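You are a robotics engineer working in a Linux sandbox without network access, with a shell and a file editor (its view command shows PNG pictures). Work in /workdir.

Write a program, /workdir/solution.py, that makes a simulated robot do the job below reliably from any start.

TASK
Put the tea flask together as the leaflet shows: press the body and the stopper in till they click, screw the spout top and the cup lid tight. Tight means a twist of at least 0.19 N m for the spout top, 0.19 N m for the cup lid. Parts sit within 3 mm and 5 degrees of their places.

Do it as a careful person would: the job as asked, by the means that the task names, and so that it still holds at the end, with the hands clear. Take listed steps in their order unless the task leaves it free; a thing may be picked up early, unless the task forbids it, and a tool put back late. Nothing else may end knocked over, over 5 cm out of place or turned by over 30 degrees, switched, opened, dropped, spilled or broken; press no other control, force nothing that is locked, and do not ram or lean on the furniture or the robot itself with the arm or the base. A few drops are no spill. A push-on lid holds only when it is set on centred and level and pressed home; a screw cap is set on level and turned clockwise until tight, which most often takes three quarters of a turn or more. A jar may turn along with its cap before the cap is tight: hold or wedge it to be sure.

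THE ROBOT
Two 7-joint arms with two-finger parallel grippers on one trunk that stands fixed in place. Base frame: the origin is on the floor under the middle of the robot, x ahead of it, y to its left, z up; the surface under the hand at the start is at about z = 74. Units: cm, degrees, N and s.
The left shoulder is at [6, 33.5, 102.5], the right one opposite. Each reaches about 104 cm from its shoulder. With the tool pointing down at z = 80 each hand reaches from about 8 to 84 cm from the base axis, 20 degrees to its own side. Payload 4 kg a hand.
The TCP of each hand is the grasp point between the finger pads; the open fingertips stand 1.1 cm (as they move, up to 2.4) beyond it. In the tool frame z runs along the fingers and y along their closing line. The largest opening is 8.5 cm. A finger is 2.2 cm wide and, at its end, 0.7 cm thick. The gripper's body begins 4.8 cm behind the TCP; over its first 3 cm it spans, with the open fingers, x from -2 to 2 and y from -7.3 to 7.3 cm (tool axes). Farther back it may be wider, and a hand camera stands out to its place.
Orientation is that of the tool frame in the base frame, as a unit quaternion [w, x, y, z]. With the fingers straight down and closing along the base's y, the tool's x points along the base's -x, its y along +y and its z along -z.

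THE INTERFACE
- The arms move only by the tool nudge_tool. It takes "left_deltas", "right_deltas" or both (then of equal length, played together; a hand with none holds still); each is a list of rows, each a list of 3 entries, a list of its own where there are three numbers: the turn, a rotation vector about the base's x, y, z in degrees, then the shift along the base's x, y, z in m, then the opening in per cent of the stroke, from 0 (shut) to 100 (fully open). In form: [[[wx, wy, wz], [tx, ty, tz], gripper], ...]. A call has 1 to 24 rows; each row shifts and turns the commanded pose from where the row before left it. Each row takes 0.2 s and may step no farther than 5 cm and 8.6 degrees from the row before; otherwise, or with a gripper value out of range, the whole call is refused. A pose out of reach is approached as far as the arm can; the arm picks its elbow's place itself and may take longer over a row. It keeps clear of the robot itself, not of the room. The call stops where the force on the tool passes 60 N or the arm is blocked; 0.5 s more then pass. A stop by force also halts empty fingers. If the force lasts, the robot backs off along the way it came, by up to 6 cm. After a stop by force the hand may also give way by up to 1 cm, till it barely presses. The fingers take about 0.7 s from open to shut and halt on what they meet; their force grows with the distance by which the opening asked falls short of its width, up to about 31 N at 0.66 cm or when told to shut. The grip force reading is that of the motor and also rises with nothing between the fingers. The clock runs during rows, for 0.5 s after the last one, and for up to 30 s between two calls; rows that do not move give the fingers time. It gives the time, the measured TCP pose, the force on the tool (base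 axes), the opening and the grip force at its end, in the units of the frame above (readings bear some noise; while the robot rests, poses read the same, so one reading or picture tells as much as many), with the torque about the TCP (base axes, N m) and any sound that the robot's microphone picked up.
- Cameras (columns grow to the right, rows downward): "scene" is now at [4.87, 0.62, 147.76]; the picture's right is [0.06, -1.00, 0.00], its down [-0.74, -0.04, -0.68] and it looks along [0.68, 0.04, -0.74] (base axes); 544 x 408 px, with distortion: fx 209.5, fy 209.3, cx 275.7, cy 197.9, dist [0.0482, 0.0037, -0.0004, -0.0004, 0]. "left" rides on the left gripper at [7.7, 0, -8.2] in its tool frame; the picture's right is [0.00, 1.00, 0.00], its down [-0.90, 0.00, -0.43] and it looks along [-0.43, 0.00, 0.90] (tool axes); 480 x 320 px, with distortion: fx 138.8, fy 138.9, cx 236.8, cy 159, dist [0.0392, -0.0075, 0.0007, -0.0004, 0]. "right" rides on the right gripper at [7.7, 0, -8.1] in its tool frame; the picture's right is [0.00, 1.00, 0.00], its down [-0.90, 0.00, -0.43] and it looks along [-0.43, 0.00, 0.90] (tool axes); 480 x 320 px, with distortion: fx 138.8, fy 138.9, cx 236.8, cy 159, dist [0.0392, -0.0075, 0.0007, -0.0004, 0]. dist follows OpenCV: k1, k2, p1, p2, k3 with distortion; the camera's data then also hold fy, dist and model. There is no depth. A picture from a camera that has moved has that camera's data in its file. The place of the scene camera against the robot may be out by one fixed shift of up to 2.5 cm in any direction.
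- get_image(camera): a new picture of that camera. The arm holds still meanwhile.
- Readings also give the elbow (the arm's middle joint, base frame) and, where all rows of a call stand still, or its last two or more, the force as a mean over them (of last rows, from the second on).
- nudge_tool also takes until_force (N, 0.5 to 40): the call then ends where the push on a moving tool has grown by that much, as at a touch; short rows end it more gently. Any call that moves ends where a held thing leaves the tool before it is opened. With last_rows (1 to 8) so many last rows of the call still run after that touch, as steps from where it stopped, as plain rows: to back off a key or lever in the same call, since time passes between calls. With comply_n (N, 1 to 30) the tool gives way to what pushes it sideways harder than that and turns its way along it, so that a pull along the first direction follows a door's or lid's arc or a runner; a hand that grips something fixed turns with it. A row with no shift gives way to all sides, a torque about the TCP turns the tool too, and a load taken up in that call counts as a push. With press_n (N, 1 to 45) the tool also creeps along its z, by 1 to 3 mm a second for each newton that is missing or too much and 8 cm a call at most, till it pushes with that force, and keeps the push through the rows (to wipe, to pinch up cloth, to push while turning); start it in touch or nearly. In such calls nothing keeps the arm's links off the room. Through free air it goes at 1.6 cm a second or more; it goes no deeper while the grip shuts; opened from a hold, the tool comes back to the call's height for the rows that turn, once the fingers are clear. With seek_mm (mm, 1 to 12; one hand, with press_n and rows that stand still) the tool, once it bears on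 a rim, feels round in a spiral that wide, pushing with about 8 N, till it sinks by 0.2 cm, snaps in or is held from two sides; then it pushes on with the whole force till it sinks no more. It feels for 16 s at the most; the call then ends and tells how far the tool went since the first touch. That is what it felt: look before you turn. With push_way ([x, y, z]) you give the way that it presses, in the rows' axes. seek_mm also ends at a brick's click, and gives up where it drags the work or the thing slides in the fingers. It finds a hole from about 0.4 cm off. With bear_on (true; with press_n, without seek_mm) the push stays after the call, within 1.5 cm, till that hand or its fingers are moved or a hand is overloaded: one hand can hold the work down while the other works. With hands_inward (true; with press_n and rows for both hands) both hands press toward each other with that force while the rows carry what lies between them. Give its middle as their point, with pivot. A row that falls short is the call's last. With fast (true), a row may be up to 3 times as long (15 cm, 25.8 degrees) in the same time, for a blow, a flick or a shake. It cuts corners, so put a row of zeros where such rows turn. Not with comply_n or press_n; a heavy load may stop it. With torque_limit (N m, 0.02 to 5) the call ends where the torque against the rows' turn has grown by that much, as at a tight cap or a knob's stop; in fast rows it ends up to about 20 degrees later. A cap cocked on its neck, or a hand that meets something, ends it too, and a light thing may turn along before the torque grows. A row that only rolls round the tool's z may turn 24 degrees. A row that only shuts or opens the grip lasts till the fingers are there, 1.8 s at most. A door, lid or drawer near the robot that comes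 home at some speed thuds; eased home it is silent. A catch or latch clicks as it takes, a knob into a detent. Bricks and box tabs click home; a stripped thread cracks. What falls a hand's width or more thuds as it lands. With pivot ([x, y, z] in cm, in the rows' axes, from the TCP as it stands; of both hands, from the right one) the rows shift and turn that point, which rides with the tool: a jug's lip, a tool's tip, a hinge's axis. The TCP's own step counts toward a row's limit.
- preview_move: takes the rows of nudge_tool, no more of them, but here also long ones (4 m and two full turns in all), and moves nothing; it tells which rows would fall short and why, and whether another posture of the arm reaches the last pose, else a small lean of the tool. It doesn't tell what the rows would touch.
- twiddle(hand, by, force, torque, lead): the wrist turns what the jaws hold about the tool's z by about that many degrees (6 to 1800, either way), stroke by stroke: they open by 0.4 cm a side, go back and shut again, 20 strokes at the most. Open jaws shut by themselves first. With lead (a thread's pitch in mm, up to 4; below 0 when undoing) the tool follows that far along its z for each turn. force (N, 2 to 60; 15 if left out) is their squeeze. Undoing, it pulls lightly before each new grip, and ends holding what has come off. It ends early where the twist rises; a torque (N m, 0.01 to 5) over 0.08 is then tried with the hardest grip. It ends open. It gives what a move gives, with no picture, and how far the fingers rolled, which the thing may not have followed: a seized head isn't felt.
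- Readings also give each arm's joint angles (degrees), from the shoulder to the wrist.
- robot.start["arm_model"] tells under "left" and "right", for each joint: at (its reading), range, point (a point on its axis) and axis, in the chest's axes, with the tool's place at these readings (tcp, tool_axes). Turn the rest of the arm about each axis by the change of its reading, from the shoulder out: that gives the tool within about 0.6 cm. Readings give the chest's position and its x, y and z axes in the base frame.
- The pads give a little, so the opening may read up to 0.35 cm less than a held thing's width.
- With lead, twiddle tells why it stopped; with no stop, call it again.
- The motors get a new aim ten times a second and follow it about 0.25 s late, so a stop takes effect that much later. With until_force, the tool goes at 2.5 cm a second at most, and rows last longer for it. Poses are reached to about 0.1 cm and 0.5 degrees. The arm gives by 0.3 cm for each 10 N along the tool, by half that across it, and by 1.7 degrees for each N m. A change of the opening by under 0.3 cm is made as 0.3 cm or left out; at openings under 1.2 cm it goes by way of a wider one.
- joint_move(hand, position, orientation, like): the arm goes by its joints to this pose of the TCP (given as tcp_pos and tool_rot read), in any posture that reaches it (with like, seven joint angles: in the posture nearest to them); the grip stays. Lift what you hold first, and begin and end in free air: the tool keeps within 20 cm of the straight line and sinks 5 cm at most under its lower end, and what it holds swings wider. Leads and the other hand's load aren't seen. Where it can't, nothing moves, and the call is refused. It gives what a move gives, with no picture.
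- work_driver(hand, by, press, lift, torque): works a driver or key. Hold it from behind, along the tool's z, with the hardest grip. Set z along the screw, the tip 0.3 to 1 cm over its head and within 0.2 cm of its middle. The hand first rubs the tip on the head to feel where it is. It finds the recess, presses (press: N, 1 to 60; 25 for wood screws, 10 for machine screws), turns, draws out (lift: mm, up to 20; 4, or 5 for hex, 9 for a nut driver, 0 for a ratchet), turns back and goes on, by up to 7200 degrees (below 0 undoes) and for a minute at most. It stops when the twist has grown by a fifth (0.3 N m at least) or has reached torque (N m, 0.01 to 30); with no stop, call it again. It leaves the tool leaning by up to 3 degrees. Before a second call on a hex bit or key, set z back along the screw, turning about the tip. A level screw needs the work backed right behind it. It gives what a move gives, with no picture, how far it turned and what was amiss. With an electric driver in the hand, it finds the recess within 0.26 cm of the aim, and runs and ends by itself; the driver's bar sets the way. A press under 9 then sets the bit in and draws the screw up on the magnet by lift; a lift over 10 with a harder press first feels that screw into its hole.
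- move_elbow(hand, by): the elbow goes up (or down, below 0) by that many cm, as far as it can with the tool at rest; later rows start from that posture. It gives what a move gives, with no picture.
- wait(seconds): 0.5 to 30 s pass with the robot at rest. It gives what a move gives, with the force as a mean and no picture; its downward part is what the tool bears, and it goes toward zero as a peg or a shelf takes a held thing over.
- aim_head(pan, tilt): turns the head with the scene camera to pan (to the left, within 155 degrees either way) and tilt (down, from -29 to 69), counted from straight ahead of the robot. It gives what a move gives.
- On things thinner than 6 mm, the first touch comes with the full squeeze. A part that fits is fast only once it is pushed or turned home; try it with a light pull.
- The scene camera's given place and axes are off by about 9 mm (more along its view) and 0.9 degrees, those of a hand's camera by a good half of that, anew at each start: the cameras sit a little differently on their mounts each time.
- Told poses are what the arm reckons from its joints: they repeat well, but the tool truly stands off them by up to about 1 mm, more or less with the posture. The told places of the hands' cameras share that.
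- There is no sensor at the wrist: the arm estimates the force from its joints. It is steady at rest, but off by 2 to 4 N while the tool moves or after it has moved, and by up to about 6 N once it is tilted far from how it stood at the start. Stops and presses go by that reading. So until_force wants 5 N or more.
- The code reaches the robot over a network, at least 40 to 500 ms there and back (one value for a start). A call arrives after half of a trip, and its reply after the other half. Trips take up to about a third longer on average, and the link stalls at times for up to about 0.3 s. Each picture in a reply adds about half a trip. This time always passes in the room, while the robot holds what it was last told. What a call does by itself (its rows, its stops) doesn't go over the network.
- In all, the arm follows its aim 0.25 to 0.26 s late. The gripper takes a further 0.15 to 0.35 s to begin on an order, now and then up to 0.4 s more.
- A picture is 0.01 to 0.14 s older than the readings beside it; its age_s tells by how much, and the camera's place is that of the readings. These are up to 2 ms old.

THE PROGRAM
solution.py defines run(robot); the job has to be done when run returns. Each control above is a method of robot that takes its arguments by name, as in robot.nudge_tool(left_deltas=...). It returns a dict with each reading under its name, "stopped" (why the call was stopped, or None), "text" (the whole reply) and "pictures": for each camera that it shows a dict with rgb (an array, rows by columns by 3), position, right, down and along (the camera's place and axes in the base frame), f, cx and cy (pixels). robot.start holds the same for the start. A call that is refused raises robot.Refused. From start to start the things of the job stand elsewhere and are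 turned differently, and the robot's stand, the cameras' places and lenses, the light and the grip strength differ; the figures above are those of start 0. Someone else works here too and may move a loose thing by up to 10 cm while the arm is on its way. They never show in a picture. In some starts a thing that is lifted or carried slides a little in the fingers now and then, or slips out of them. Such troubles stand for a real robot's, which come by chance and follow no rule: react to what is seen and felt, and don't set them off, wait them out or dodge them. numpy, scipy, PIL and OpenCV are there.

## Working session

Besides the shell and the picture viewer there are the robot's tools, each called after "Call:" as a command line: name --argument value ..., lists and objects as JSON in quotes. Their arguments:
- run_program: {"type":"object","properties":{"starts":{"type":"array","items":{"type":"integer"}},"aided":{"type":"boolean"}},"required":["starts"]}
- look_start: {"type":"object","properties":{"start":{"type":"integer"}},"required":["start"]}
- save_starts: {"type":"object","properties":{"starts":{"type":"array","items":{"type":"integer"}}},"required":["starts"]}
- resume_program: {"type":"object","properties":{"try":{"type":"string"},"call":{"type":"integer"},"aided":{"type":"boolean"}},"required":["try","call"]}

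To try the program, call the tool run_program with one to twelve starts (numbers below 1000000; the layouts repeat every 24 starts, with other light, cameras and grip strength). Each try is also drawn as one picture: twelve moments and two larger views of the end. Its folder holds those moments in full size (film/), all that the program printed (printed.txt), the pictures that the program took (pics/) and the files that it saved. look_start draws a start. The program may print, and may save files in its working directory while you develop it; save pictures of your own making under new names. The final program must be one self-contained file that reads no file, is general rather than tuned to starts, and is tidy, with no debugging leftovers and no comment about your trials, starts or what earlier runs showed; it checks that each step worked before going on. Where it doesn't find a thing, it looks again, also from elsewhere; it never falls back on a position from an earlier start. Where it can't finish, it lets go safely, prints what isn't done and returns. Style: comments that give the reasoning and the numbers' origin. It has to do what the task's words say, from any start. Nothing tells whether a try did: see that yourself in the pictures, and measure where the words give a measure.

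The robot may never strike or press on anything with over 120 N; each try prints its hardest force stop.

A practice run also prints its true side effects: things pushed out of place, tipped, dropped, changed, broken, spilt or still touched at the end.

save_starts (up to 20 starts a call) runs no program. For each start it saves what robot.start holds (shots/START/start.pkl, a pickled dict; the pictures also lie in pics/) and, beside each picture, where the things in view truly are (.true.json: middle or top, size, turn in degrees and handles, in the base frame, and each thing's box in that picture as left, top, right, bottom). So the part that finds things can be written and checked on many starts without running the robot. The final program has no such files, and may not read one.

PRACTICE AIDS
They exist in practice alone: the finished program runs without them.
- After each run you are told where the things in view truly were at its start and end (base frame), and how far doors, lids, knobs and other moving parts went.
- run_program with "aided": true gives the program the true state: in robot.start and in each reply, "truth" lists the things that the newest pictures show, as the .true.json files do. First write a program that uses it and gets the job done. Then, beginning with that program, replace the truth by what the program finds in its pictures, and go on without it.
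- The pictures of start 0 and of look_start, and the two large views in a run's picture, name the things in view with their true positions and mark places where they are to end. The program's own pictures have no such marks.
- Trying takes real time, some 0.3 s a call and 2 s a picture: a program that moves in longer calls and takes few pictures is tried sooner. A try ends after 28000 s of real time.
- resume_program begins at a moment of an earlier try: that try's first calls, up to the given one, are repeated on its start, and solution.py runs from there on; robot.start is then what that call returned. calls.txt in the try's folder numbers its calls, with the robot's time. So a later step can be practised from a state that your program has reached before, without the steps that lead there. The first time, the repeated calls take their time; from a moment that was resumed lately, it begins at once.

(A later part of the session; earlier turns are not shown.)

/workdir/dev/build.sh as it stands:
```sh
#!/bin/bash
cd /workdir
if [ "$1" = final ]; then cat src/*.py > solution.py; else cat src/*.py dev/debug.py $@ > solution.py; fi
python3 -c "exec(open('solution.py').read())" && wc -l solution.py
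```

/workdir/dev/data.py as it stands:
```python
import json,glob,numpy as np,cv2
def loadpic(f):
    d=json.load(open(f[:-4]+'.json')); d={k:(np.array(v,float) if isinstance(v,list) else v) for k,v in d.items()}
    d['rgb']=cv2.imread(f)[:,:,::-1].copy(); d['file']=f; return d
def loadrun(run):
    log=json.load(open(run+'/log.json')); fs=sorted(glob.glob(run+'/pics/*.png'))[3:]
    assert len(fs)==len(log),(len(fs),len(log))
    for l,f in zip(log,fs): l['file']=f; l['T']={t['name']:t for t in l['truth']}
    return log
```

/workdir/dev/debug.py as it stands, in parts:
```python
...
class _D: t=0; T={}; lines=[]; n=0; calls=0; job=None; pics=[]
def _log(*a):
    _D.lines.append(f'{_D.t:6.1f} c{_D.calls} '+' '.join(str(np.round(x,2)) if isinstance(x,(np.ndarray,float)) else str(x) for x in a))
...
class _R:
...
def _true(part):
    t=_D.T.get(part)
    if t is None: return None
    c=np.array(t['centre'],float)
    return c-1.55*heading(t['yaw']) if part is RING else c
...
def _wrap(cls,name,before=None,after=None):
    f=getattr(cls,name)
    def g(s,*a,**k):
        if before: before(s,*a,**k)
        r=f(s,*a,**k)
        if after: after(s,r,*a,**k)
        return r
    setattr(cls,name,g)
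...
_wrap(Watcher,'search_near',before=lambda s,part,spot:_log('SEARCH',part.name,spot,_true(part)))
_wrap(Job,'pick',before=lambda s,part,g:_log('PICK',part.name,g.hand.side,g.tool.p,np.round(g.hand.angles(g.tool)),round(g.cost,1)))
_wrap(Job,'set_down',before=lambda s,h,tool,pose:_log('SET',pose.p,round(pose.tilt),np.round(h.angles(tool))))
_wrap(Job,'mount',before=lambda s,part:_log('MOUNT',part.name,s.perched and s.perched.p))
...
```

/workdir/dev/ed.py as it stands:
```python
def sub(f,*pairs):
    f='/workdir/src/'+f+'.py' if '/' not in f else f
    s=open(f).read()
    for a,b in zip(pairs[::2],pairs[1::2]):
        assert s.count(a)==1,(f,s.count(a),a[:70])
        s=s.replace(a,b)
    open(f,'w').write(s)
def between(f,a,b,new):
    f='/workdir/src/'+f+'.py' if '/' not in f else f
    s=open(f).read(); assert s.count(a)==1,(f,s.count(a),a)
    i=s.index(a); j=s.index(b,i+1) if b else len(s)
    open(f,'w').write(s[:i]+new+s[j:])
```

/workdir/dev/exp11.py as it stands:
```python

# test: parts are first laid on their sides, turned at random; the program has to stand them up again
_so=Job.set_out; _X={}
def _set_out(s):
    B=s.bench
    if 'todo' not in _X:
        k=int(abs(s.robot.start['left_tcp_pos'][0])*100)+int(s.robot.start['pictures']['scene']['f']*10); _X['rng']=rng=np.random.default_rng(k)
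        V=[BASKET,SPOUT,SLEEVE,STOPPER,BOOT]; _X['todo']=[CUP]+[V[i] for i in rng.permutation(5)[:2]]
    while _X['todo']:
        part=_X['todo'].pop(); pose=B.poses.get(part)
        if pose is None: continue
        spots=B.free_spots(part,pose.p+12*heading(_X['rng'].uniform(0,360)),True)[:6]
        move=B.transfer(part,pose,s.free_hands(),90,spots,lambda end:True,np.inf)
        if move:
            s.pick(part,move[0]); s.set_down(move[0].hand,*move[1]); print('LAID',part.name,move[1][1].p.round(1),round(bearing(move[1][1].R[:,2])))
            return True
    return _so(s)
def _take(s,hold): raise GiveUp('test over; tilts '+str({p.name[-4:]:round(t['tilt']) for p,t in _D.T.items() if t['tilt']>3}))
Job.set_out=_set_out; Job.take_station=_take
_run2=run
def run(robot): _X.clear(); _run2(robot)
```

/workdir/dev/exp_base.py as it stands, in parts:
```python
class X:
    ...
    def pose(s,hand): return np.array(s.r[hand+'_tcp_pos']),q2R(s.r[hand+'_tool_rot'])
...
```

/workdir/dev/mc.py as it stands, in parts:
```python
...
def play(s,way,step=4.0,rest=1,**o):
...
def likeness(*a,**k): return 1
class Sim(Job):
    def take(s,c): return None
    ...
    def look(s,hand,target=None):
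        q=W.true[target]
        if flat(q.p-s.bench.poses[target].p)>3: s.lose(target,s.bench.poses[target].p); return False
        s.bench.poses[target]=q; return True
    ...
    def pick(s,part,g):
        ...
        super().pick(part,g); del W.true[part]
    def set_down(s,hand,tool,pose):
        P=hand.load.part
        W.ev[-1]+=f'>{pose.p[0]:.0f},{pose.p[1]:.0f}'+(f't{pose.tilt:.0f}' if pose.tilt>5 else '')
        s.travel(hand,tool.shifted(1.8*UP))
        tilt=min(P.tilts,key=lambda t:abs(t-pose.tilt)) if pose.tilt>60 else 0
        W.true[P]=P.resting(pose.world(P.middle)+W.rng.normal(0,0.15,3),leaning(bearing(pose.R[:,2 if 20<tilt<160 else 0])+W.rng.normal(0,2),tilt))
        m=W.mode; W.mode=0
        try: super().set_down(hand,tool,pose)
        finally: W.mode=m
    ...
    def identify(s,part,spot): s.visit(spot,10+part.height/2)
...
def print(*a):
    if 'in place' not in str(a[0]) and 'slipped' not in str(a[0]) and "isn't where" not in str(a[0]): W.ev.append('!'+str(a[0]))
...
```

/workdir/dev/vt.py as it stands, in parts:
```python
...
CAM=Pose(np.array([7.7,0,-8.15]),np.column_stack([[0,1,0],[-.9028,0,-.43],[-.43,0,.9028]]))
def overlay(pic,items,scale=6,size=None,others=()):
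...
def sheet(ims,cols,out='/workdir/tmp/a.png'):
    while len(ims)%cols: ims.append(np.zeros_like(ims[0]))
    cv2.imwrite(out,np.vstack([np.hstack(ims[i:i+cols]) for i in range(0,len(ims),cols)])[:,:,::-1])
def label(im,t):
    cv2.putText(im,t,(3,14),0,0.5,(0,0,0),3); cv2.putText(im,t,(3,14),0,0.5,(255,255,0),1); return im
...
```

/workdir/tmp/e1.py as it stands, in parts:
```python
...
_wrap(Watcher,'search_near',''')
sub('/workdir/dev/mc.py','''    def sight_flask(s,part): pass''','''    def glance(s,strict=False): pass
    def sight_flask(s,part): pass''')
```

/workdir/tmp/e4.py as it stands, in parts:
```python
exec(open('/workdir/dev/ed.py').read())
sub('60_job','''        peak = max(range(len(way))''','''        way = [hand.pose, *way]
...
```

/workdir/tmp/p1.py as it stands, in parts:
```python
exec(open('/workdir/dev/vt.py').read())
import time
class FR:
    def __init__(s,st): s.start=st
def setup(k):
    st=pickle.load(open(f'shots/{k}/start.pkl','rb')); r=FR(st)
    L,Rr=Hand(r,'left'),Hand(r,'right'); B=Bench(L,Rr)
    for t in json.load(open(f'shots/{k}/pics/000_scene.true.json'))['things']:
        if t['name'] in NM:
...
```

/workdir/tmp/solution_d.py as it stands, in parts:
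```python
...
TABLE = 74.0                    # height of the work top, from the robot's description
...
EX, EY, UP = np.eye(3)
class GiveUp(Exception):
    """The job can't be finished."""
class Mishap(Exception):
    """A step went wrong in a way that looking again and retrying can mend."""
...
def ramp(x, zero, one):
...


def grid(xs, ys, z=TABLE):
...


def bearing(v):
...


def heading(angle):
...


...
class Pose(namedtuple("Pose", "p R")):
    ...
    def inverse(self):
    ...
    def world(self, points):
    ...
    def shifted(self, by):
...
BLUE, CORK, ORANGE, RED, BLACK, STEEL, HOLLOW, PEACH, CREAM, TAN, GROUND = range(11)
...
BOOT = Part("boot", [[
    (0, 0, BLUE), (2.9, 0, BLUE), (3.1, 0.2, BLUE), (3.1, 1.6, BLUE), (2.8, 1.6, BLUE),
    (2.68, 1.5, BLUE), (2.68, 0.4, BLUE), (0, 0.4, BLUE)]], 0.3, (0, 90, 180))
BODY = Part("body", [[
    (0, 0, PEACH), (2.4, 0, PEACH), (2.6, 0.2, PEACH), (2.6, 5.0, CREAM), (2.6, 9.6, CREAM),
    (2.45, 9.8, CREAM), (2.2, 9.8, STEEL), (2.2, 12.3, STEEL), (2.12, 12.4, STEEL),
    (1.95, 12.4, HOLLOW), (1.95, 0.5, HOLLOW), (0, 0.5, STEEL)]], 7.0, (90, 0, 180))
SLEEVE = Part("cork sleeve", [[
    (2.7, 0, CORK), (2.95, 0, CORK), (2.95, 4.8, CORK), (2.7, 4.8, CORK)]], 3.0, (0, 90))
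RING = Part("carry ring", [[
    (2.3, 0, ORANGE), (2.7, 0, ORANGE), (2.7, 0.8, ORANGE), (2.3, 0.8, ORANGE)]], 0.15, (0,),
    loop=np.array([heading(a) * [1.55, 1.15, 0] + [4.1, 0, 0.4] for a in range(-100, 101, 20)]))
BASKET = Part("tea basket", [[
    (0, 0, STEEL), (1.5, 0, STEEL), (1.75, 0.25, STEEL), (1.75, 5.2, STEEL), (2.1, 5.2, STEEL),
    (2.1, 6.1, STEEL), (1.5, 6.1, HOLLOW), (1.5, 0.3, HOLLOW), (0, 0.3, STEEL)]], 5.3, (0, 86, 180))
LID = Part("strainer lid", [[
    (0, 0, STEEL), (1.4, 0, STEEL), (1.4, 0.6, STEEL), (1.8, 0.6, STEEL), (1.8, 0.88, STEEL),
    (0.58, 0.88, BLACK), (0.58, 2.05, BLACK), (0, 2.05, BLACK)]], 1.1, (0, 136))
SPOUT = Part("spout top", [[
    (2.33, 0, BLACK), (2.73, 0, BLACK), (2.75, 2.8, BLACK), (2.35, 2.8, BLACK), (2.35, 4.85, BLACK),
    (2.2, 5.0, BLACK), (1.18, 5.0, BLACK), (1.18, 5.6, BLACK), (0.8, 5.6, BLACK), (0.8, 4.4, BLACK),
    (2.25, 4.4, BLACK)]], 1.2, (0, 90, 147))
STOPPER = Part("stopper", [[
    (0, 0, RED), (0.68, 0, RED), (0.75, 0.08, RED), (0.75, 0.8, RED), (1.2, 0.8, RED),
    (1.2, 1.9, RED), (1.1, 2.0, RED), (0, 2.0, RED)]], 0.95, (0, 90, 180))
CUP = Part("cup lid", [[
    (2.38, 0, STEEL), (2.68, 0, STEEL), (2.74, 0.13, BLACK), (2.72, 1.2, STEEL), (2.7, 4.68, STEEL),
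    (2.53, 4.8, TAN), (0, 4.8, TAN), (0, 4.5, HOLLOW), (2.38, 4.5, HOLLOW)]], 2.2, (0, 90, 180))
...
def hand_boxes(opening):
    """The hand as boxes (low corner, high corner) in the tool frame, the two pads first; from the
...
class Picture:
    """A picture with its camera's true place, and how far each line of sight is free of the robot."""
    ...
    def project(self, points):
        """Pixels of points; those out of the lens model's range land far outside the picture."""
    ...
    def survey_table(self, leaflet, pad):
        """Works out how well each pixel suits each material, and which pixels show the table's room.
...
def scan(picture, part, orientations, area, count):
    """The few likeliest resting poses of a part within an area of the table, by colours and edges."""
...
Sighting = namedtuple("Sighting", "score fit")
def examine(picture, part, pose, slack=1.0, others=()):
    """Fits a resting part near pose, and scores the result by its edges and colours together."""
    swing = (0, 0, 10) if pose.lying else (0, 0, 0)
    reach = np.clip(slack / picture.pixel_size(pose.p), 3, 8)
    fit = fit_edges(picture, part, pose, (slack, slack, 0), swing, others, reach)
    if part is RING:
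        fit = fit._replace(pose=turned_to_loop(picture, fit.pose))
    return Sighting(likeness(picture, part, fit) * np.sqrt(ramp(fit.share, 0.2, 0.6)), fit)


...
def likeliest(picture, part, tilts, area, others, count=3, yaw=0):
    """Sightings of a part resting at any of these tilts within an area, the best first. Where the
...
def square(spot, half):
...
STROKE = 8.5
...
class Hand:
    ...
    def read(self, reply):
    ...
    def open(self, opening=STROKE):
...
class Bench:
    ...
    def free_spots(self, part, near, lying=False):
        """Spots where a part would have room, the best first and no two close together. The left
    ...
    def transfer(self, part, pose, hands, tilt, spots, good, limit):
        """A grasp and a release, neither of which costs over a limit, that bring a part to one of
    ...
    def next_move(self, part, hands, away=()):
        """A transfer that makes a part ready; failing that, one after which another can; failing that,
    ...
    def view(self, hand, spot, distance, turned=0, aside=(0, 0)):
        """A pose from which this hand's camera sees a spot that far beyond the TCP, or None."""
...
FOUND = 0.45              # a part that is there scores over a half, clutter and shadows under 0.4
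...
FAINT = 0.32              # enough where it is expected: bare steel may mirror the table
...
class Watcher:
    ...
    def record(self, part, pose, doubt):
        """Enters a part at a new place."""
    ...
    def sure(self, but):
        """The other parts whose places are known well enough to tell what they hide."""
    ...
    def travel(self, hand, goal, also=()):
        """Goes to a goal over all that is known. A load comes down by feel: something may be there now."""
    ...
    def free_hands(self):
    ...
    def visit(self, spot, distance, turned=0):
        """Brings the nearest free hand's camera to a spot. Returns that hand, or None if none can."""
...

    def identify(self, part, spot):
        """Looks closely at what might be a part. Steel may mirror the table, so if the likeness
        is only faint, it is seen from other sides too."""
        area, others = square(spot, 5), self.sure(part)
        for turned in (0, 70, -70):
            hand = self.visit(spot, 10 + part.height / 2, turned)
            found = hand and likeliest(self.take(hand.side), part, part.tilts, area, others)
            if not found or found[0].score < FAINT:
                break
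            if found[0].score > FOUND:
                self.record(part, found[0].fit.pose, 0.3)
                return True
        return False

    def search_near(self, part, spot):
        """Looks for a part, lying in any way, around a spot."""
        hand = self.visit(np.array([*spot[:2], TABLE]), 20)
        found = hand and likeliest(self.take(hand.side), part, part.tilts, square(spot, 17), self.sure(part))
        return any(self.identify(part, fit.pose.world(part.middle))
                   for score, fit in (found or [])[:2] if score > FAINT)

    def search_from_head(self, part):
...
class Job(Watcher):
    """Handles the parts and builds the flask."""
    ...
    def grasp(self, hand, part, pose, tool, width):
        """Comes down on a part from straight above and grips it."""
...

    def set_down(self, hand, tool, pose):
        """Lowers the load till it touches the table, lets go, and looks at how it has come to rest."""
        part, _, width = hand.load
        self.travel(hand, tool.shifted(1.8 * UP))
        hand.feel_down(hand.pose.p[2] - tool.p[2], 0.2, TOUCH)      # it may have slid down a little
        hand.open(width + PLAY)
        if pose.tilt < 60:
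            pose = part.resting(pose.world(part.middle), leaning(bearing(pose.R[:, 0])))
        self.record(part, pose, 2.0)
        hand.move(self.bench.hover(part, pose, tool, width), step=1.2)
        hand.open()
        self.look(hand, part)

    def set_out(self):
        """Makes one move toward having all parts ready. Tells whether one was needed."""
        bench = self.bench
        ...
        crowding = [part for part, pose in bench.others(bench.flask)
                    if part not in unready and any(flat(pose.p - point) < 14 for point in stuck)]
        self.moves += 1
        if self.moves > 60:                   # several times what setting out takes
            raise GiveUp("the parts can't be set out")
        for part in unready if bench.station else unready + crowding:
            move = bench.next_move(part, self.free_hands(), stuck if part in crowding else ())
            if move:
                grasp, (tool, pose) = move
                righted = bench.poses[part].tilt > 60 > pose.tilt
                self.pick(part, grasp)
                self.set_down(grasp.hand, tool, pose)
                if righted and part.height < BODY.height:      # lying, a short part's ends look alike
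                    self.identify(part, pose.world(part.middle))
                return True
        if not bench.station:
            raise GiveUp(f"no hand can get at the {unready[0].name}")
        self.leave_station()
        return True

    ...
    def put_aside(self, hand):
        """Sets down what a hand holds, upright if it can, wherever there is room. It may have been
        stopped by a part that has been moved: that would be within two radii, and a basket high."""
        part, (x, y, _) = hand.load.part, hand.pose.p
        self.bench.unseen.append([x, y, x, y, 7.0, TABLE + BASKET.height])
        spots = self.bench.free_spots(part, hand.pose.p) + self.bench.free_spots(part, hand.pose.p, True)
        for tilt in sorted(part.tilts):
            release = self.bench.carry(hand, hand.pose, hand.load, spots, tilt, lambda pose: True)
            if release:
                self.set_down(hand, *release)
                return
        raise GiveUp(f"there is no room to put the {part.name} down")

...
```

```bash
cd /workdir; cat > tmp/st.py <<'E'
import sys
exec(open('/workdir/dev/vt.py').read())
ims=[]
fs=sorted(glob.glob('runs/041_start4009/pics/*.png'))[3:]
for f in fs:
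    if 'scene' in f: continue
    shot=loadpic(f); cam=f.split('_')[-1][:-4]; pic=Picture(cam,shot,[]); pic.robot_boxes=[(pic.told@CAM.inverse(),hand_boxes(8.5)[:-4])]
    pic.survey_table(None,0.3)
    red=pic.fitness[RED]>0.6
    n,lab,st,cen=cv2.connectedComponentsWithStats(red.astype(np.uint8))
    if n<2: continue
    k=1+st[1:,4].argmax()
    if st[k,4]<150: continue
    u,v=cen[k]; 
    xs=grid(np.arange(30,90,.3),np.arange(-45,45,.3),75.); uv=pic.project(xs); p=xs[np.nanargmin(np.hypot(uv[:,0]-u,uv[:,1]-v))]
    D=np.linalg.norm(p-pic.pose.p)
    if D>26: continue
    sc={t:max([(s.score,s.fit.pose) for s in likeliest(pic,STOPPER,[t],square(p,2),[])]+[(0,None)],key=lambda x:x[0]) for t in (0,58,90,180)}
    print(f[-14:],p.round(1),round(D),{t:round(s[0],2) for t,s in sc.items()},sc[58][1] and round(bearing(sc[58][1].R[:,2])))
    best=max(sc.values(),key=lambda x:x[0])
    if best[1]: ims.append(label(overlay(pic,[(STOPPER,best[1])]),f[-14:-4]+f' t{best[1].tilt:.0f}'))
sheet(ims[:20],5)
E
python3 tmp/st.py
```

```text
s/027_left.png [ 61.2 -12.9  75. ] 25 {0: np.float64(0.59), 58: np.float64(0.56), 90: np.float64(0.49), 180: np.float64(0.4)} 133
s/032_left.png [ 61.2 -12.9  75. ] 24 {0: np.float64(0.61), 58: np.float64(0.67), 90: np.float64(0.63), 180: np.float64(0.56)} 174
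s/035_left.png [ 60.9 -12.6  75. ] 22 {0: np.float64(0.48), 58: np.float64(0.5), 90: np.float64(0.5), 180: np.float64(0.39)} -131
/044_right.png [ 61.8 -13.2  75. ] 25 {0: np.float64(0.69), 58: np.float64(0.7), 90: np.float64(0.72), 180: np.float64(0.65)} -12
/050_right.png [ 61.8 -13.2  75. ] 17 {0: np.float64(0.63), 58: np.float64(0.68), 90: np.float64(0.65), 180: np.float64(0.62)} -70
/064_right.png [60.3 -8.7 75. ] 20 {0: np.float64(0.67), 58: np.float64(0.7), 90: np.float64(0.68), 180: np.float64(0.62)} 90
/070_right.png [60.6 -8.7 75. ] 24 {0: np.float64(0.52), 58: np.float64(0.66), 90: np.float64(0.57), 180: np.float64(0.52)} 113
/083_right.png [60.6 -8.7 75. ] 25 {0: 0, 58: 0, 90: np.float64(0.21), 180: 0} None
/104_right.png [60.  -8.4 75. ] 20 {0: np.float64(0.6), 58: np.float64(0.69), 90: np.float64(0.65), 180: np.float64(0.49)} 153
/152_right.png [60.3 -9.3 75. ] 23 {0: np.float64(0.49), 58: np.float64(0.63), 90: np.float64(0.53), 180: np.float64(0.45)} -57
/164_right.png [60.  -8.4 75. ] 20 {0: np.float64(0.58), 58: np.float64(0.67), 90: np.float64(0.58), 180: np.float64(0.46)} 146
s/168_left.png [60.  -8.4 75. ] 24 {0: np.float64(0.52), 58: np.float64(0.64), 90: np.float64(0.62), 180: np.float64(0.48)} 62
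s/183_left.png [60.  -8.4 75. ] 26 {0: np.float64(0.54), 58: np.float64(0.7), 90: np.float64(0.58), 180: np.float64(0.46)} 52
s/244_left.png [59.7 -8.7 75. ] 19 {0: np.float64(0.6), 58: np.float64(0.61), 90: np.float64(0.54), 180: np.float64(0.55)} 73
/281_right.png [60.6 -7.8 75. ] 24 {0: 0, 58: 0, 90: 0, 180: 0} None
/284_right.png [60.6 -7.8 75. ] 24 {0: 0, 58: 0, 90: 0, 180: 0} None
/292_right.png [60.6 -7.8 75. ] 24 {0: 0, 58: 0, 90: 0, 180: 0} None
s/295_left.png [59.7 -8.4 75. ] 26 {0: np.float64(0.52), 58: np.float64(0.62), 90: np.float64(0.54), 180: np.float64(0.41)} 110
/304_right.png [60.6 -7.8 75. ] 24 {0: 0, 58: 0, 90: 0, 180: 0} None
/307_right.png [60.6 -7.8 75. ] 24 {0: 0, 58: 0, 90: 0, 180: 0} None
/315_right.png [60.6 -7.8 75. ] 24 {0: 0, 58: 0, 90: 0, 180: 0} None
s/318_left.png [59.7 -8.7 75. ] 16 {0: np.float64(0.57), 58: np.float64(0.57), 90: np.float64(0.59), 180: np.float64(0.52)} -39
/329_right.png [60.6 -7.8 75. ] 24 {0: 0, 58: 0, 90: 0, 180: 0} None
/361_right.png [60.  -8.4 75. ] 24 {0: np.float64(0.7), 58: np.float64(0.68), 90: np.float64(0.66), 180: np.float64(0.62)} -104
/363_right.png [60.  -8.1 75. ] 24 {0: np.float64(0.7), 58: np.float64(0.7), 90: np.float64(0.66), 180: np.float64(0.64)} 120
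/365_right.png [59.7 -9.  75. ] 25 {0: np.float64(0.66), 58: np.float64(0.66), 90: np.float64(0.69), 180: np.float64(0.52)} 100
/369_right.png [60.  -8.7 75. ] 17 {0: np.float64(0.57), 58: np.float64(0.66), 90: np.float64(0.61), 180: np.float64(0.58)} -41
/380_right.png [58.5  3.6 75. ] 17 {0: np.float64(0.55), 58: np.float64(0.67), 90: np.float64(0.62), 180: np.float64(0.56)} -95
```

View /workdir/tmp/a.png

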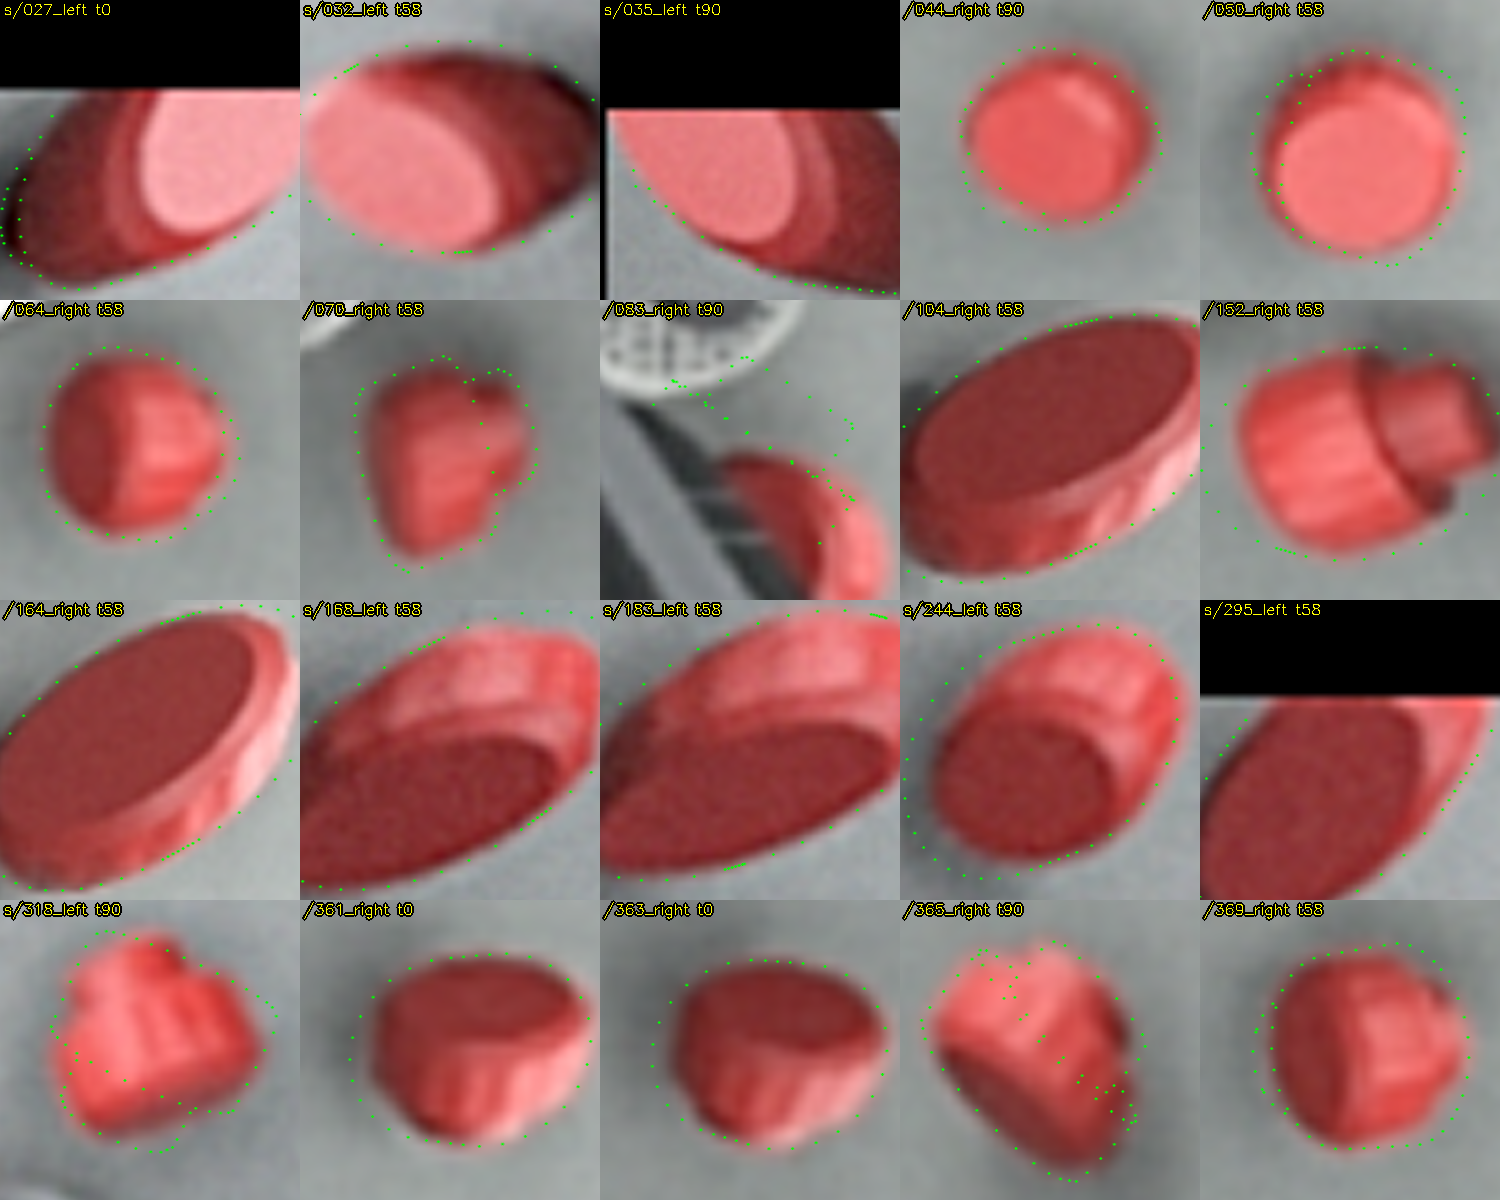

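```bash
cd /workdir; sed -n '1,/^def scan/p' src/30_vision.py; python3 - <<'E'
import pickle
D=pickle.load(open('/workdir/runs/038_start3012/pics.pkl','rb'))
print(D[46]['truth']['boot']); print(D[46]['truth']['body'])
E
```

```text
# ---------------------------------------------------------------------------------------------
# Seeing
# ---------------------------------------------------------------------------------------------

def sharpened(rgb):
    """A soft lens's picture made as sharp as a middling one's, so that the same bounds serve all.

    An edge's slope falls with the root of its blur's variance. So the strongest edges' slopes under
    two smoothings tell that variance, which is 1.1 square pixels for a good lens."""
    def slopes(smoothing):
        grey = cv2.GaussianBlur(rgb.mean(2), (0, 0), smoothing)
        return cv2.dilate(np.hypot(cv2.Sobel(grey, -1, 1, 0), cv2.Sobel(grey, -1, 0, 1)), None) + 1e-3

    fine, coarse = slopes(0.7), slopes(2.0)
    ratio = np.median((fine / coarse)[coarse >= np.percentile(coarse, 97)])
    variance = (2.0 ** 2 - 0.7 ** 2) / max(ratio ** 2 - 1, 1.5)
    detail = rgb - cv2.GaussianBlur(rgb, (0, 0), 1.3)
    return np.clip(rgb + 1.3 ** 2 * max(variance - 1.1, 0) * detail, 0, 255).astype(np.float32)


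class Picture:
    """A picture with its camera's true place, and how far each line of sight is free of the robot."""

    def __init__(self, camera, shot, robot_boxes):
        self.camera = camera
        self.rgb = sharpened(shot["rgb"].astype(np.float32))
        self.size = np.array(self.rgb.shape[1::-1])
        self.focal = np.array([shot["f"], shot.get("fy", shot["f"])], float)
        self.centre = np.array([shot["cx"], shot["cy"]], float)
        self.dist = np.array(shot.get("dist", np.zeros(5)), float)
        axes = np.column_stack([shot["right"], shot["down"], shot["along"]])
        self.told = Pose(np.array(shot["position"], float), Rotation.from_matrix(axes).as_matrix())
        self.robot_boxes = robot_boxes
        self.pose = self.told

    def project(self, points):
        """Pixels of points; those out of the lens model's range land far outside the picture."""
        v = self.pose.local(points)
        xy = v[..., :2] / np.maximum(v[..., 2:], 1e-3)
        x, y = xy[..., 0], xy[..., 1]
        k1, k2, p1, p2, _ = self.dist
        r2 = x * x + y * y
        gain = 1 + k1 * r2 + k2 * r2 * r2 + 2 * p1 * y + 2 * p2 * x
        uv = np.stack([x * gain + p2 * r2, y * gain + p1 * r2], -1) * self.focal + self.centre
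        return np.where((r2 < 5)[..., None], uv, -1e3)

    def inside(self, uv, margin=2):
        return ((uv >= margin) & (uv < self.size - 1 - margin)).all(-1)

    def hidden(self, points, pad=0.15):
        """Whether the robot's own boxes, grown by pad, stand between the camera and each point."""
        result = np.zeros(len(points), bool)
        for frame, boxes in self.robot_boxes:
            eye, way = frame.local(self.pose.p), (points - self.pose.p) @ frame.R
            with np.errstate(divide="ignore", invalid="ignore"):
                t = (boxes + np.array([[-pad], [pad]]) - eye) / way[:, None, None, :]
            enter, leave = t.min(2).max(2), t.max(2).min(2)
            result |= ((enter < leave) & (enter < 1) & (leave > 0)).any(1)
        return result

    def pixel_size(self, point):
        return max(self.pose.local(point)[2], 3.0) / self.focal[0]

    @cached_property
    def rays(self):
        """Unit rays in the camera's axes through every third pixel."""
        u, v = np.meshgrid(*(np.arange(1.0, n + 1, 3) for n in self.size))
        seen = xy = (np.stack([u, v], -1) - self.centre) / self.focal
        for _ in range(4):
            r2 = (xy ** 2).sum(-1, keepdims=True)
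            xy = seen / (1 + self.dist[0] * r2 + self.dist[1] * r2 * r2)
        return unit(np.dstack([xy, np.ones(u.shape)]))

    @cached_property
    def steps(self):
        """The strength of the colour step at or next to each pixel, across each of six directions."""
        soft = cv2.GaussianBlur(self.rgb, (0, 0), 0.7)
        du, dv = (cv2.Sobel(soft, -1, *order, scale=0.25) for order in ((1, 0), (0, 1)))
        step = np.array([np.linalg.norm(du * c + dv * s, axis=2)
                         for c, s, _ in np.float32([heading(30 * k) for k in range(6)])])
        strength = step_strength(step, soft.mean(2)) * (step / (step.max(0) + 1e-3)) ** 3
        return np.array([cv2.dilate(layer, np.ones((3, 3), np.uint8)) for layer in strength])

    def survey_table(self, leaflet, pad):
        """Works out how well each pixel suits each material, and which pixels show the table's room.

        Light and colour cast vary, so colours are taken relative to the bare table, whose shading
        is fitted as a smooth surface that parts and shadows don't pull on."""
        rays = self.rays.reshape(-1, 3) @ self.pose.R.T
        ends = self.pose.p + rays * ((self.pose.p[2] - TABLE) / np.maximum(-rays[:, 2:], 0.02))
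        free = ~self.hidden(ends, pad)
        if leaflet is not None:
            free &= ~leaflet.hides(self.pose.p, ends)
        bare = (free & in_area(ends, ROOM)).reshape(self.rays.shape[:2])
        self.free = self.open = cv2.resize(free.reshape(bare.shape).astype(np.uint8), None, fx=3,
                                           fy=3, interpolation=cv2.INTER_NEAREST)
        logs = np.log(cv2.GaussianBlur(self.rgb, (0, 0), 0.6) + 6)
        u, v = np.meshgrid(*(np.linspace(-1, 1, n, dtype=np.float32) for n in self.size))
        basis = np.dstack([np.ones_like(u), u, v, u * u, u * v, v * v])
        rows, cols = np.minimum(np.array(np.nonzero(bare)) * 3 + 1, self.size[::-1, None] - 1)
        terms, values = basis[rows, cols], logs[rows, cols]
        colour = np.median(values if len(values) else logs.reshape(-1, 3), 0)
        level, shade = (values - colour).mean(1), np.zeros(6)
        for width in (0.3, 0.15, 0.08, 0.05):
            weighted = terms.T / (1 + ((level - terms @ shade) / width) ** 2) ** 2
            shade = np.linalg.solve(weighted @ terms + np.eye(6), weighted @ level)
        ratio = np.exp(logs - colour - np.clip(basis @ shade, -0.6, 0.6)[..., None])
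        self.fitness = material_fitness(ratio.astype(np.float32))

    def exclude(self, placed):
        """Leaves out the pixels that these parts, of known pose, account for."""
        self.free = self.open.copy()
        for part, pose in placed:
            uv = self.project(pose.world(part.hull))
            if self.inside(uv, 0).any() and uv.min() > -999:
                outline = cv2.convexHull(np.rint(uv).astype(np.int32))
                cv2.fillConvexPoly(self.free, outline, 0)
                cv2.polylines(self.free, [outline], True, 0, 2)

    def lookup(self, points):
        """Row and column of each point, and whether that pixel can be used."""
        uv = self.project(points)
        col, row = np.moveaxis(np.clip(np.rint(uv), 0, self.size - 1).astype(int), -1, 0)
        return row, col, self.inside(uv, 0) & (self.free[row, col] > 0)


def material_fitness(ratio):
    """From 0 to 1 for each material. Shine and blur change a colour's strength but hardly its hue,
    so the hue decides; the bounds enclose nineteen in twenty pixels of each material."""
    mean = ratio.mean(2)
    a, b = (ratio[..., 0] - ratio[..., 1]) / mean, (ratio[..., 1] - ratio[..., 2]) / mean
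    hue, tint, light = np.degrees(np.arctan2(b, a)), np.hypot(a, b), np.log(mean)

    def coloured(middle, width, weakest):
        return ramp(np.abs(hue - middle), 2 * width, width) * ramp(tint, weakest, 1.8 * weakest)

    grey = ramp(tint, 0.3, 0.18)
    metal = grey * (0.4 + 0.6 * ramp(np.abs(light), 0.1, 0.3))     # it may mirror the table
    fitness = {BLUE: coloured(-105, 12, 0.14) * ramp(light, 0.1, -0.2),
               CORK: coloured(37, 6, 0.2) * ramp(light, 0.3, 0.0),
               TAN: coloured(37, 6, 0.15) * ramp(light, -0.6, -0.3),
               PEACH: coloured(39, 8, 0.09) * ramp(tint, 0.5, 0.38) * ramp(light, -0.7, -0.3),
               ORANGE: coloured(20, 5, 0.15), RED: coloured(0, 5, 0.2),
               BLACK: ramp(tint, 0.22, 0.12) * ramp(light, -0.15, -0.55),
               HOLLOW: grey * ramp(light, -0.05, -0.5), STEEL: metal, CREAM: metal,
               GROUND: ramp(tint, 0.14, 0.07) * ramp(light, 0.35, 0.18) * ramp(light, -0.8, -0.45)}
    return np.array([fitness[m] for m in range(GROUND + 1)], np.float32)


def step_strength(step, level):
    """From 0 to 1 for a colour step over two pixels. Grain and soft shadows make steps of a few
    grey levels; real edges make a fifth of the brightness or more."""
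    contrast = (step / (8 + 0.2 * level)) ** 2
    return contrast / (1 + contrast)


def in_area(points, area):
    (x0, x1), (y0, y1) = area
    return (x0 < points[..., 0]) & (points[..., 0] < x1) & (y0 < points[..., 1]) & (points[..., 1] < y1)


def colour_scores(picture, part, pose, shifts, ground=0.75):
    """How well the colours suit the part at pose, moved by each of some small shifts (0 to 1):
    its faces must show their materials, and ground is the share that rests on table around it."""
    eye, middle = picture.pose.p, pose.world(part.middle)
    gap = max(0.4, 1.5 * picture.pixel_size(middle))
    half = 1.1 * np.hypot(part.radius, part.height / 2) + gap + 0.3
    way = unit(middle - eye)
    across = unit(np.cross(way, UP + 0.01 * EX))
    ticks = np.linspace(-half, half, 36)
    plane = (middle + ticks[:, None, None] * across + ticks[:, None] * np.cross(way, across)).reshape(-1, 3)
    rays = unit(plane - eye)
    distance, material = part.cast(pose, eye, rays)
    hit = np.isfinite(distance)
    plane[hit] = eye + rays[hit] * distance[hit, None]
    cell = ticks[1] - ticks[0]
    outside = ~binary_fill_holes(hit.reshape(36, 36))    # the table inside a tube is too dark to tell
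    away = cell * cv2.distanceTransform(outside.astype(np.uint8), cv2.DIST_L2, 3).ravel()
    material = np.where(hit, material, np.where((away >= gap) & (away < gap + 1.1 * cell), GROUND, -1))
    total, weights, around = 0.0, 1e-6, 0.0
    for m in set(material) - {-1}:
        points = plane[material == m]
        weight = np.sqrt(len(points))                    # small faces, like a knob, tell much
        points = points[np.unique(np.linspace(0, len(points) - 1, 40).astype(int))]
        row, col, usable = picture.lookup(points + shifts[:, None])
        fitness = picture.fitness[m, row, col]
        if m == TAN and pose.lying:                      # turned from the light, it is as dark as cork
            fitness = np.maximum(fitness, picture.fitness[CORK, row, col])
        score = np.where(usable, fitness, 0.5 if m == GROUND else 0.15).mean(1)
        if m == GROUND:
            around = score
        else:
            total, weights = total + weight * np.log(score + 0.05), weights + weight
    return np.maximum(np.exp(total / weights) - 0.05, 0) * (1 - ground + ground * around)


def edge_scores(picture, part, pose, shifts):
    """The share of the part's edges that the picture shows, at pose moved by each shift."""
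    points, along, length = part.edges(pose, picture.pose.p, 0.5)
    step = picture.project(points + 0.01 * along) - picture.project(points)
    weight = length * np.linalg.norm(step, axis=1) + 1e-9
    way = np.rint(np.degrees(np.arctan2(step[:, 0], -step[:, 1])) / 30).astype(int) % 6
    row, col, usable = picture.lookup(points + shifts[:, None])
    return np.where(usable, picture.steps[way, row, col], 0.2) @ weight / weight.sum()


def scan(picture, part, orientations, area, count):
{'name': 'flask boot', 'centre': [65.2, 26.4, 77.1], 'size': [6.2, 6.2, 1.6], 'yaw': 163.0, 'tilt': 90, 'foot_top_z': [73.3, 80.9]}
{'name': 'flask body', 'centre': [92.0, 36.7, 76.6], 'size': [5.2, 5.2, 12.4], 'yaw': 12.0, 'tilt': 90, 'foot_top_z': [74.0, 79.2]}
```

```bash
cd /workdir; sed -n '/^Fit = /,/^class Mount/p' src/30_vision.py; sed -n '/^class Mount/,$p' src/30_vision.py
```

```text
Fit = namedtuple("Fit", "pose match share information")


def fit_edges(picture, part, pose, shift, swing=(0, 0, 0), others=(), reach=4.0):
    """Moves a part's pose till its edges lie on those in the picture.

    shift and swing are how far (cm, degrees) it may be off along and about the base's axes. Each
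    point weighs all the steps near it, under a window that narrows, so that stray edges drop out.
    match is the share of the edges in view that were found, share that of the edges in view."""
    spread = np.maximum(np.concatenate([shift, np.radians(swing)]), 1e-4)
    moved = np.zeros(6)
    for window in (reach, min(reach, 3.0), 2.0):
        points, uv, normals, weight, share = visible_edges(picture, part, pose, others)
        if len(points) < 8:
            return Fit(pose, 0.0, 0.0, np.zeros((3, 3)))
        offsets, strength = edge_candidates(picture, uv, normals, window)
        middle = pose.world(part.middle)
        slope = np.column_stack([((picture.project(points + 0.01 * axis) - uv) * normals).sum(1)
                                 for axis in np.eye(3)]) / 0.01
        slope = np.hstack([slope, np.cross(points - middle, slope)])
        step = np.zeros(6)
        for width in np.geomspace(window / 2, 0.6, 8):
            error = offsets - (slope @ step)[:, None]
            belief = strength * np.exp(-0.5 * (error / width) ** 2)
            found = np.minimum(belief.sum(1), 1)
            belief *= (weight / (belief.sum(1) + 0.15))[:, None] / (2 * width) ** 2
            information = (slope.T * belief.sum(1)) @ slope
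            step = np.linalg.solve(information + np.diag(spread ** -2),
                                   slope.T @ (belief * offsets).sum(1) - moved / spread ** 2)
        moved += step
        R = turn(np.degrees(step[3:]))
        pose = Pose(middle + step[:3] + R @ (pose.p - middle), R @ pose.R)
    return Fit(pose, weight @ found / weight.sum(), share, information[:3, :3])


def likeliest(picture, part, tilts, area, others, count=3, yaw=0):
    """Sightings of a part resting at any of these tilts within an area, the best first. Where the
    picture doesn't tell which way it is turned, it is given the yaw."""
    picture.exclude(others)
    sightings = []
    for tilt in tilts:
        orientations = [leaning(yaw + angle, tilt) for angle in (range(0, 360, 15) if tilt % 180 else [0])]
        for pose in scan(picture, part, orientations, area, count):
            score, fit = examine(picture, part, pose, others=others)
            # Seen from below most parts have few edges, which are easily matched by chance.
            sightings.append(Sighting(score * (0.88 if tilt > 120 else 1), fit))
    return sorted(sightings, key=lambda sighting: -sighting.score)


def square(spot, half):
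    return (spot[0] - half, spot[0] + half), (spot[1] - half, spot[1] + half)


class Mount:
class Mount:
    """How a camera sits off its told place, learnt from its views of parts standing on the table.

    Each stay of a part is one unknown spot, and all views of it must agree. shift is how far (cm)
    the camera may be off, slack how far the spots may be from where they are believed to be."""

    def __init__(self, shift, slack):
        self.spread, self.slack = np.repeat([shift, 1.0], 3), slack
        self.error, self.notes, self.spots, self.solved = np.zeros(6), [], {}, 0

    def correct(self, picture):
        picture.pose = picture.told @ Pose(self.error[:3], turn(self.error[3:]))

    def note(self, picture, part, pose, others, stay, believed):
        """Keeps where a part appears to be, seen from the camera, with the weight that this has."""
        fit = fit_edges(picture, part, pose, (0.5, 0.5, 0.5), others=others, reach=3.0)
        if fit.match > 0.4 and fit.share > 0.6:
            R, point = picture.pose.R, picture.pose.local(fit.pose.world(part.middle))
            # The outline's own errors add about 0.5 mm, and 2 % to a distance told by size.
            variance = (np.linalg.inv(R.T @ fit.information @ R + 1e-3 * np.eye(3))
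                        + 0.05 ** 2 * np.eye(3) + 0.02 ** 2 * np.outer(point, point))
            self.spots.setdefault(stay, believed.world(part.middle))
            self.notes.append((list(self.spots).index(stay), *picture.told, point,
                               np.linalg.cholesky(np.linalg.inv(variance)).T))

    def solve(self):
        if not self.notes:
            return
        which, eyes, axes, points, weights = map(np.array, zip(*self.notes))
        spots = np.array(list(self.spots.values()))

        def misfit(x):
            moves = x[6:].reshape(-1, 2)
            told = np.einsum("ni,nij->nj", (spots + moves @ np.eye(2, 3))[which] - eyes, axes)
            off = (told - x[:3]) @ turn(x[3:6]) - points
            return np.concatenate([np.einsum("nij,nj->ni", weights, off).ravel(),
                                   x[:6] / self.spread, moves.ravel() / self.slack])

        x = np.concatenate([self.error, np.zeros(2 * len(spots))])
        for loss in ("soft_l1", "cauchy"):          # the first converges widely, the second drops strays
            x = least_squares(misfit, x, loss=loss, max_nfev=40).x
        self.error, self.solved = x[:6], len(self.notes)
```

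```bash
cd /workdir; cat > /tmp/e.py <<'E'
exec(open('/workdir/dev/ed.py').read())
between('60_job','    def identify(self, part, spot):','    def search_near(','''    def identify(self, part, spot):
        """Looks closely at what might be a part, and if it is at all like it, from two more sides and
        closer still: one view may suit several ways of lying, and steel may mirror the table."""
        others, pictures, poses = self.sure(part), [], []
        for turned, distance in ((0, 10), (70, 5), (-70, 5)):
            hand = self.visit(spot, distance + part.height / 2, turned)
            if hand:
                pictures.append(self.take(hand.side))
                found = likeliest(pictures[-1], part, part.tilts, square(spot, 3 if poses else 5), others)
                poses += [fit.pose for score, fit in found[:5] if score > FAINT]
            if not poses:
                return False
            spot = poses[0].world(part.middle)
        rivals = [[examine(picture, part, pose, others=others) for picture in pictures] for pose in poses]
        score, fit = max(max(rivals, key=lambda views: sum(view.score for view in views)),
                         key=lambda view: view.score)
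        if score > FOUND:
            self.record(part, fit.pose, 0.3)
        return score > FOUND

''')
sub('30_vision','''    return Sighting(likeness(picture, part, fit) * np.sqrt(ramp(fit.share, 0.2, 0.6)), fit)
''','''    # Seen from below most parts have few edges, which are easily matched by chance.
    trust = np.sqrt(ramp(fit.share, 0.2, 0.6)) * (0.88 if pose.tilt > 120 else 1)
    return Sighting(trust * likeness(picture, part, fit), fit)
''','''        for pose in scan(picture, part, orientations, area, count):
            score, fit = examine(picture, part, pose, others=others)
            # Seen from below most parts have few edges, which are easily matched by chance.
            sightings.append(Sighting(score * (0.88 if tilt > 120 else 1), fit))
''','''        sightings += [examine(picture, part, pose, others=others)
                      for pose in scan(picture, part, orientations, area, count)]
''')
sub('20_parts','0.95, (0, 90, 180))\nCUP','0.95, (0, 58, 90, 180))\nCUP')
sub('60_job','''    def set_down(self, hand, tool, pose):
        """Lowers the load till it touches the table, lets go, and looks at how it has come to rest."""
''','''    def set_down(self, hand, tool, pose, doubtful):
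        """Lowers the load till it touches the table, lets go, and looks at where it has come to rest;
        from all sides if it is doubtful how it sat in the fingers."""
''','''        if pose.tilt < 60:
''','''        if pose.tilt < 55:
''','''        hand.open()
        self.look(hand, part)
''','''        hand.open()
        self.look(hand, part)
        if doubtful:
            self.identify(part, pose.world(part.middle))
''','''                grasp, (tool, pose) = move
                righted = bench.poses[part].tilt > 60 > pose.tilt
                self.pick(part, grasp)
                self.set_down(grasp.hand, tool, pose)
                if righted and part.height < BODY.height:      # lying, a short part's ends look alike
                    self.identify(part, pose.world(part.middle))
''','''                grasp, (tool, pose) = move
                righted = bench.poses[part].tilt > 55 > pose.tilt
                self.pick(part, grasp)
                # Only a long part shows plainly which way round it lies.
                self.set_down(grasp.hand, tool, pose, righted and part.height < BODY.height)
''','''                self.set_down(hand, *release)
''','''                self.set_down(hand, *release, doubtful=True)
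''')
sub('dev/debug.py',"lambda s,h,tool,pose:_log('SET'","lambda s,h,tool,pose,*a,**k:_log('SET'")
sub('dev/debug.py',"_wrap(Job,'pick',","_wrap(Watcher,'identify',before=lambda s,part,spot:_log('IDENT',part.name,spot),after=lambda s,r,part,spot:_log('IDENTIFIED',part.name,r,r and round(s.bench.poses[part].tilt),r and round(bearing(s.bench.poses[part].R[:,2])),'true',_D.T.get(part,{}).get('tilt'),_true(part)))\n_wrap(Job,'pick',")
sub('dev/mc.py','def set_down(s,hand,tool,pose):','def set_down(s,hand,tool,pose,doubtful):','super().set_down(hand,tool,pose)','super().set_down(hand,tool,pose,doubtful)','if pose.tilt>60 else 0','if pose.tilt>55 else 0')
sub('dev/exp11.py','s.set_down(move[0].hand,*move[1]);','s.set_down(move[0].hand,*move[1],False);')
E
python3 /tmp/e.py; awk 'length>110' src/*.py
cat > dev/exp13.py <<'E'


# test: parts are dropped from the moving hand, one after another; the program has to find and right them
_so=Job.set_out; _X={}
DROPS=lambda rng:[STOPPER,LID,STOPPER]+[[SPOUT,BASKET,CUP,RING,BOOT,SLEEVE,SPOUT,LID][i] for i in rng.permutation(8)[:3]]+[STOPPER]
def _set_out(s):
    B=s.bench
    if 'todo' not in _X:
        k=int(abs(s.robot.start['left_tcp_pos'][0])*100)+int(s.robot.start['pictures']['scene']['f']*10); _X['rng']=rng=np.random.default_rng(k)
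        _X['todo']=DROPS(rng); _X['last']=None
    rng=_X['rng']; last=_X['last']
    if last is not None and B.poses[last].tilt>20:
        move=B.next_move(last,s.free_hands()); s.moves+=1
        if not move or s.moves>25: return _so(s)
        g,(tool,pose)=move; r=B.poses[last].tilt>55>pose.tilt; s.pick(last,g); s.set_down(g.hand,tool,pose,r); return True
    if last is not None: print('  =>',last.name,'true tilt',_D.T[last]['tilt']); _X['last']=None
    while _X['todo']:
        part=_X['todo'].pop(); pose=B.poses[part]
        spots=B.free_spots(part,np.array([52.,0,TABLE]),True)[:6]
        move=B.transfer(part,pose,s.free_hands(),0,spots,lambda end:True,np.inf)
        if move:
            h=move[0].hand; s.pick(part,move[0]); tool=move[1][0]; H=rng.choice([2,4,7,11,16]); d=heading(rng.uniform(0,360))
            s.travel(h,tool.shifted(H*UP-2*d))
            h.aim=STROKE; h.play([tool.shifted(H*UP+d)],step=rng.uniform(.6,1.2),rest=4)
            _X['last']=part
            raise Mishap(f'DROP {part.name} from {H}')
    raise GiveUp('test over; tilts '+str({p.name[-4:]:round(t['tilt']) for p,t in _D.T.items() if t['tilt']>3}))
Job.set_out=_set_out
_wrap(Watcher,'identify',after=lambda s,r,part,spot:print('  id',r and round(s.bench.poses[part].tilt),'true',_D.T[part]['tilt']) if not r or abs(s.bench.poses[part].tilt-_D.T[part]['tilt'])>8 or _D.T[part]['tilt']>5 else 0)
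_run2=run
def run(robot): _X.clear(); _run2(robot)
E
dev/build.sh dev/exp13.py
```

```text
2127 solution.py
```

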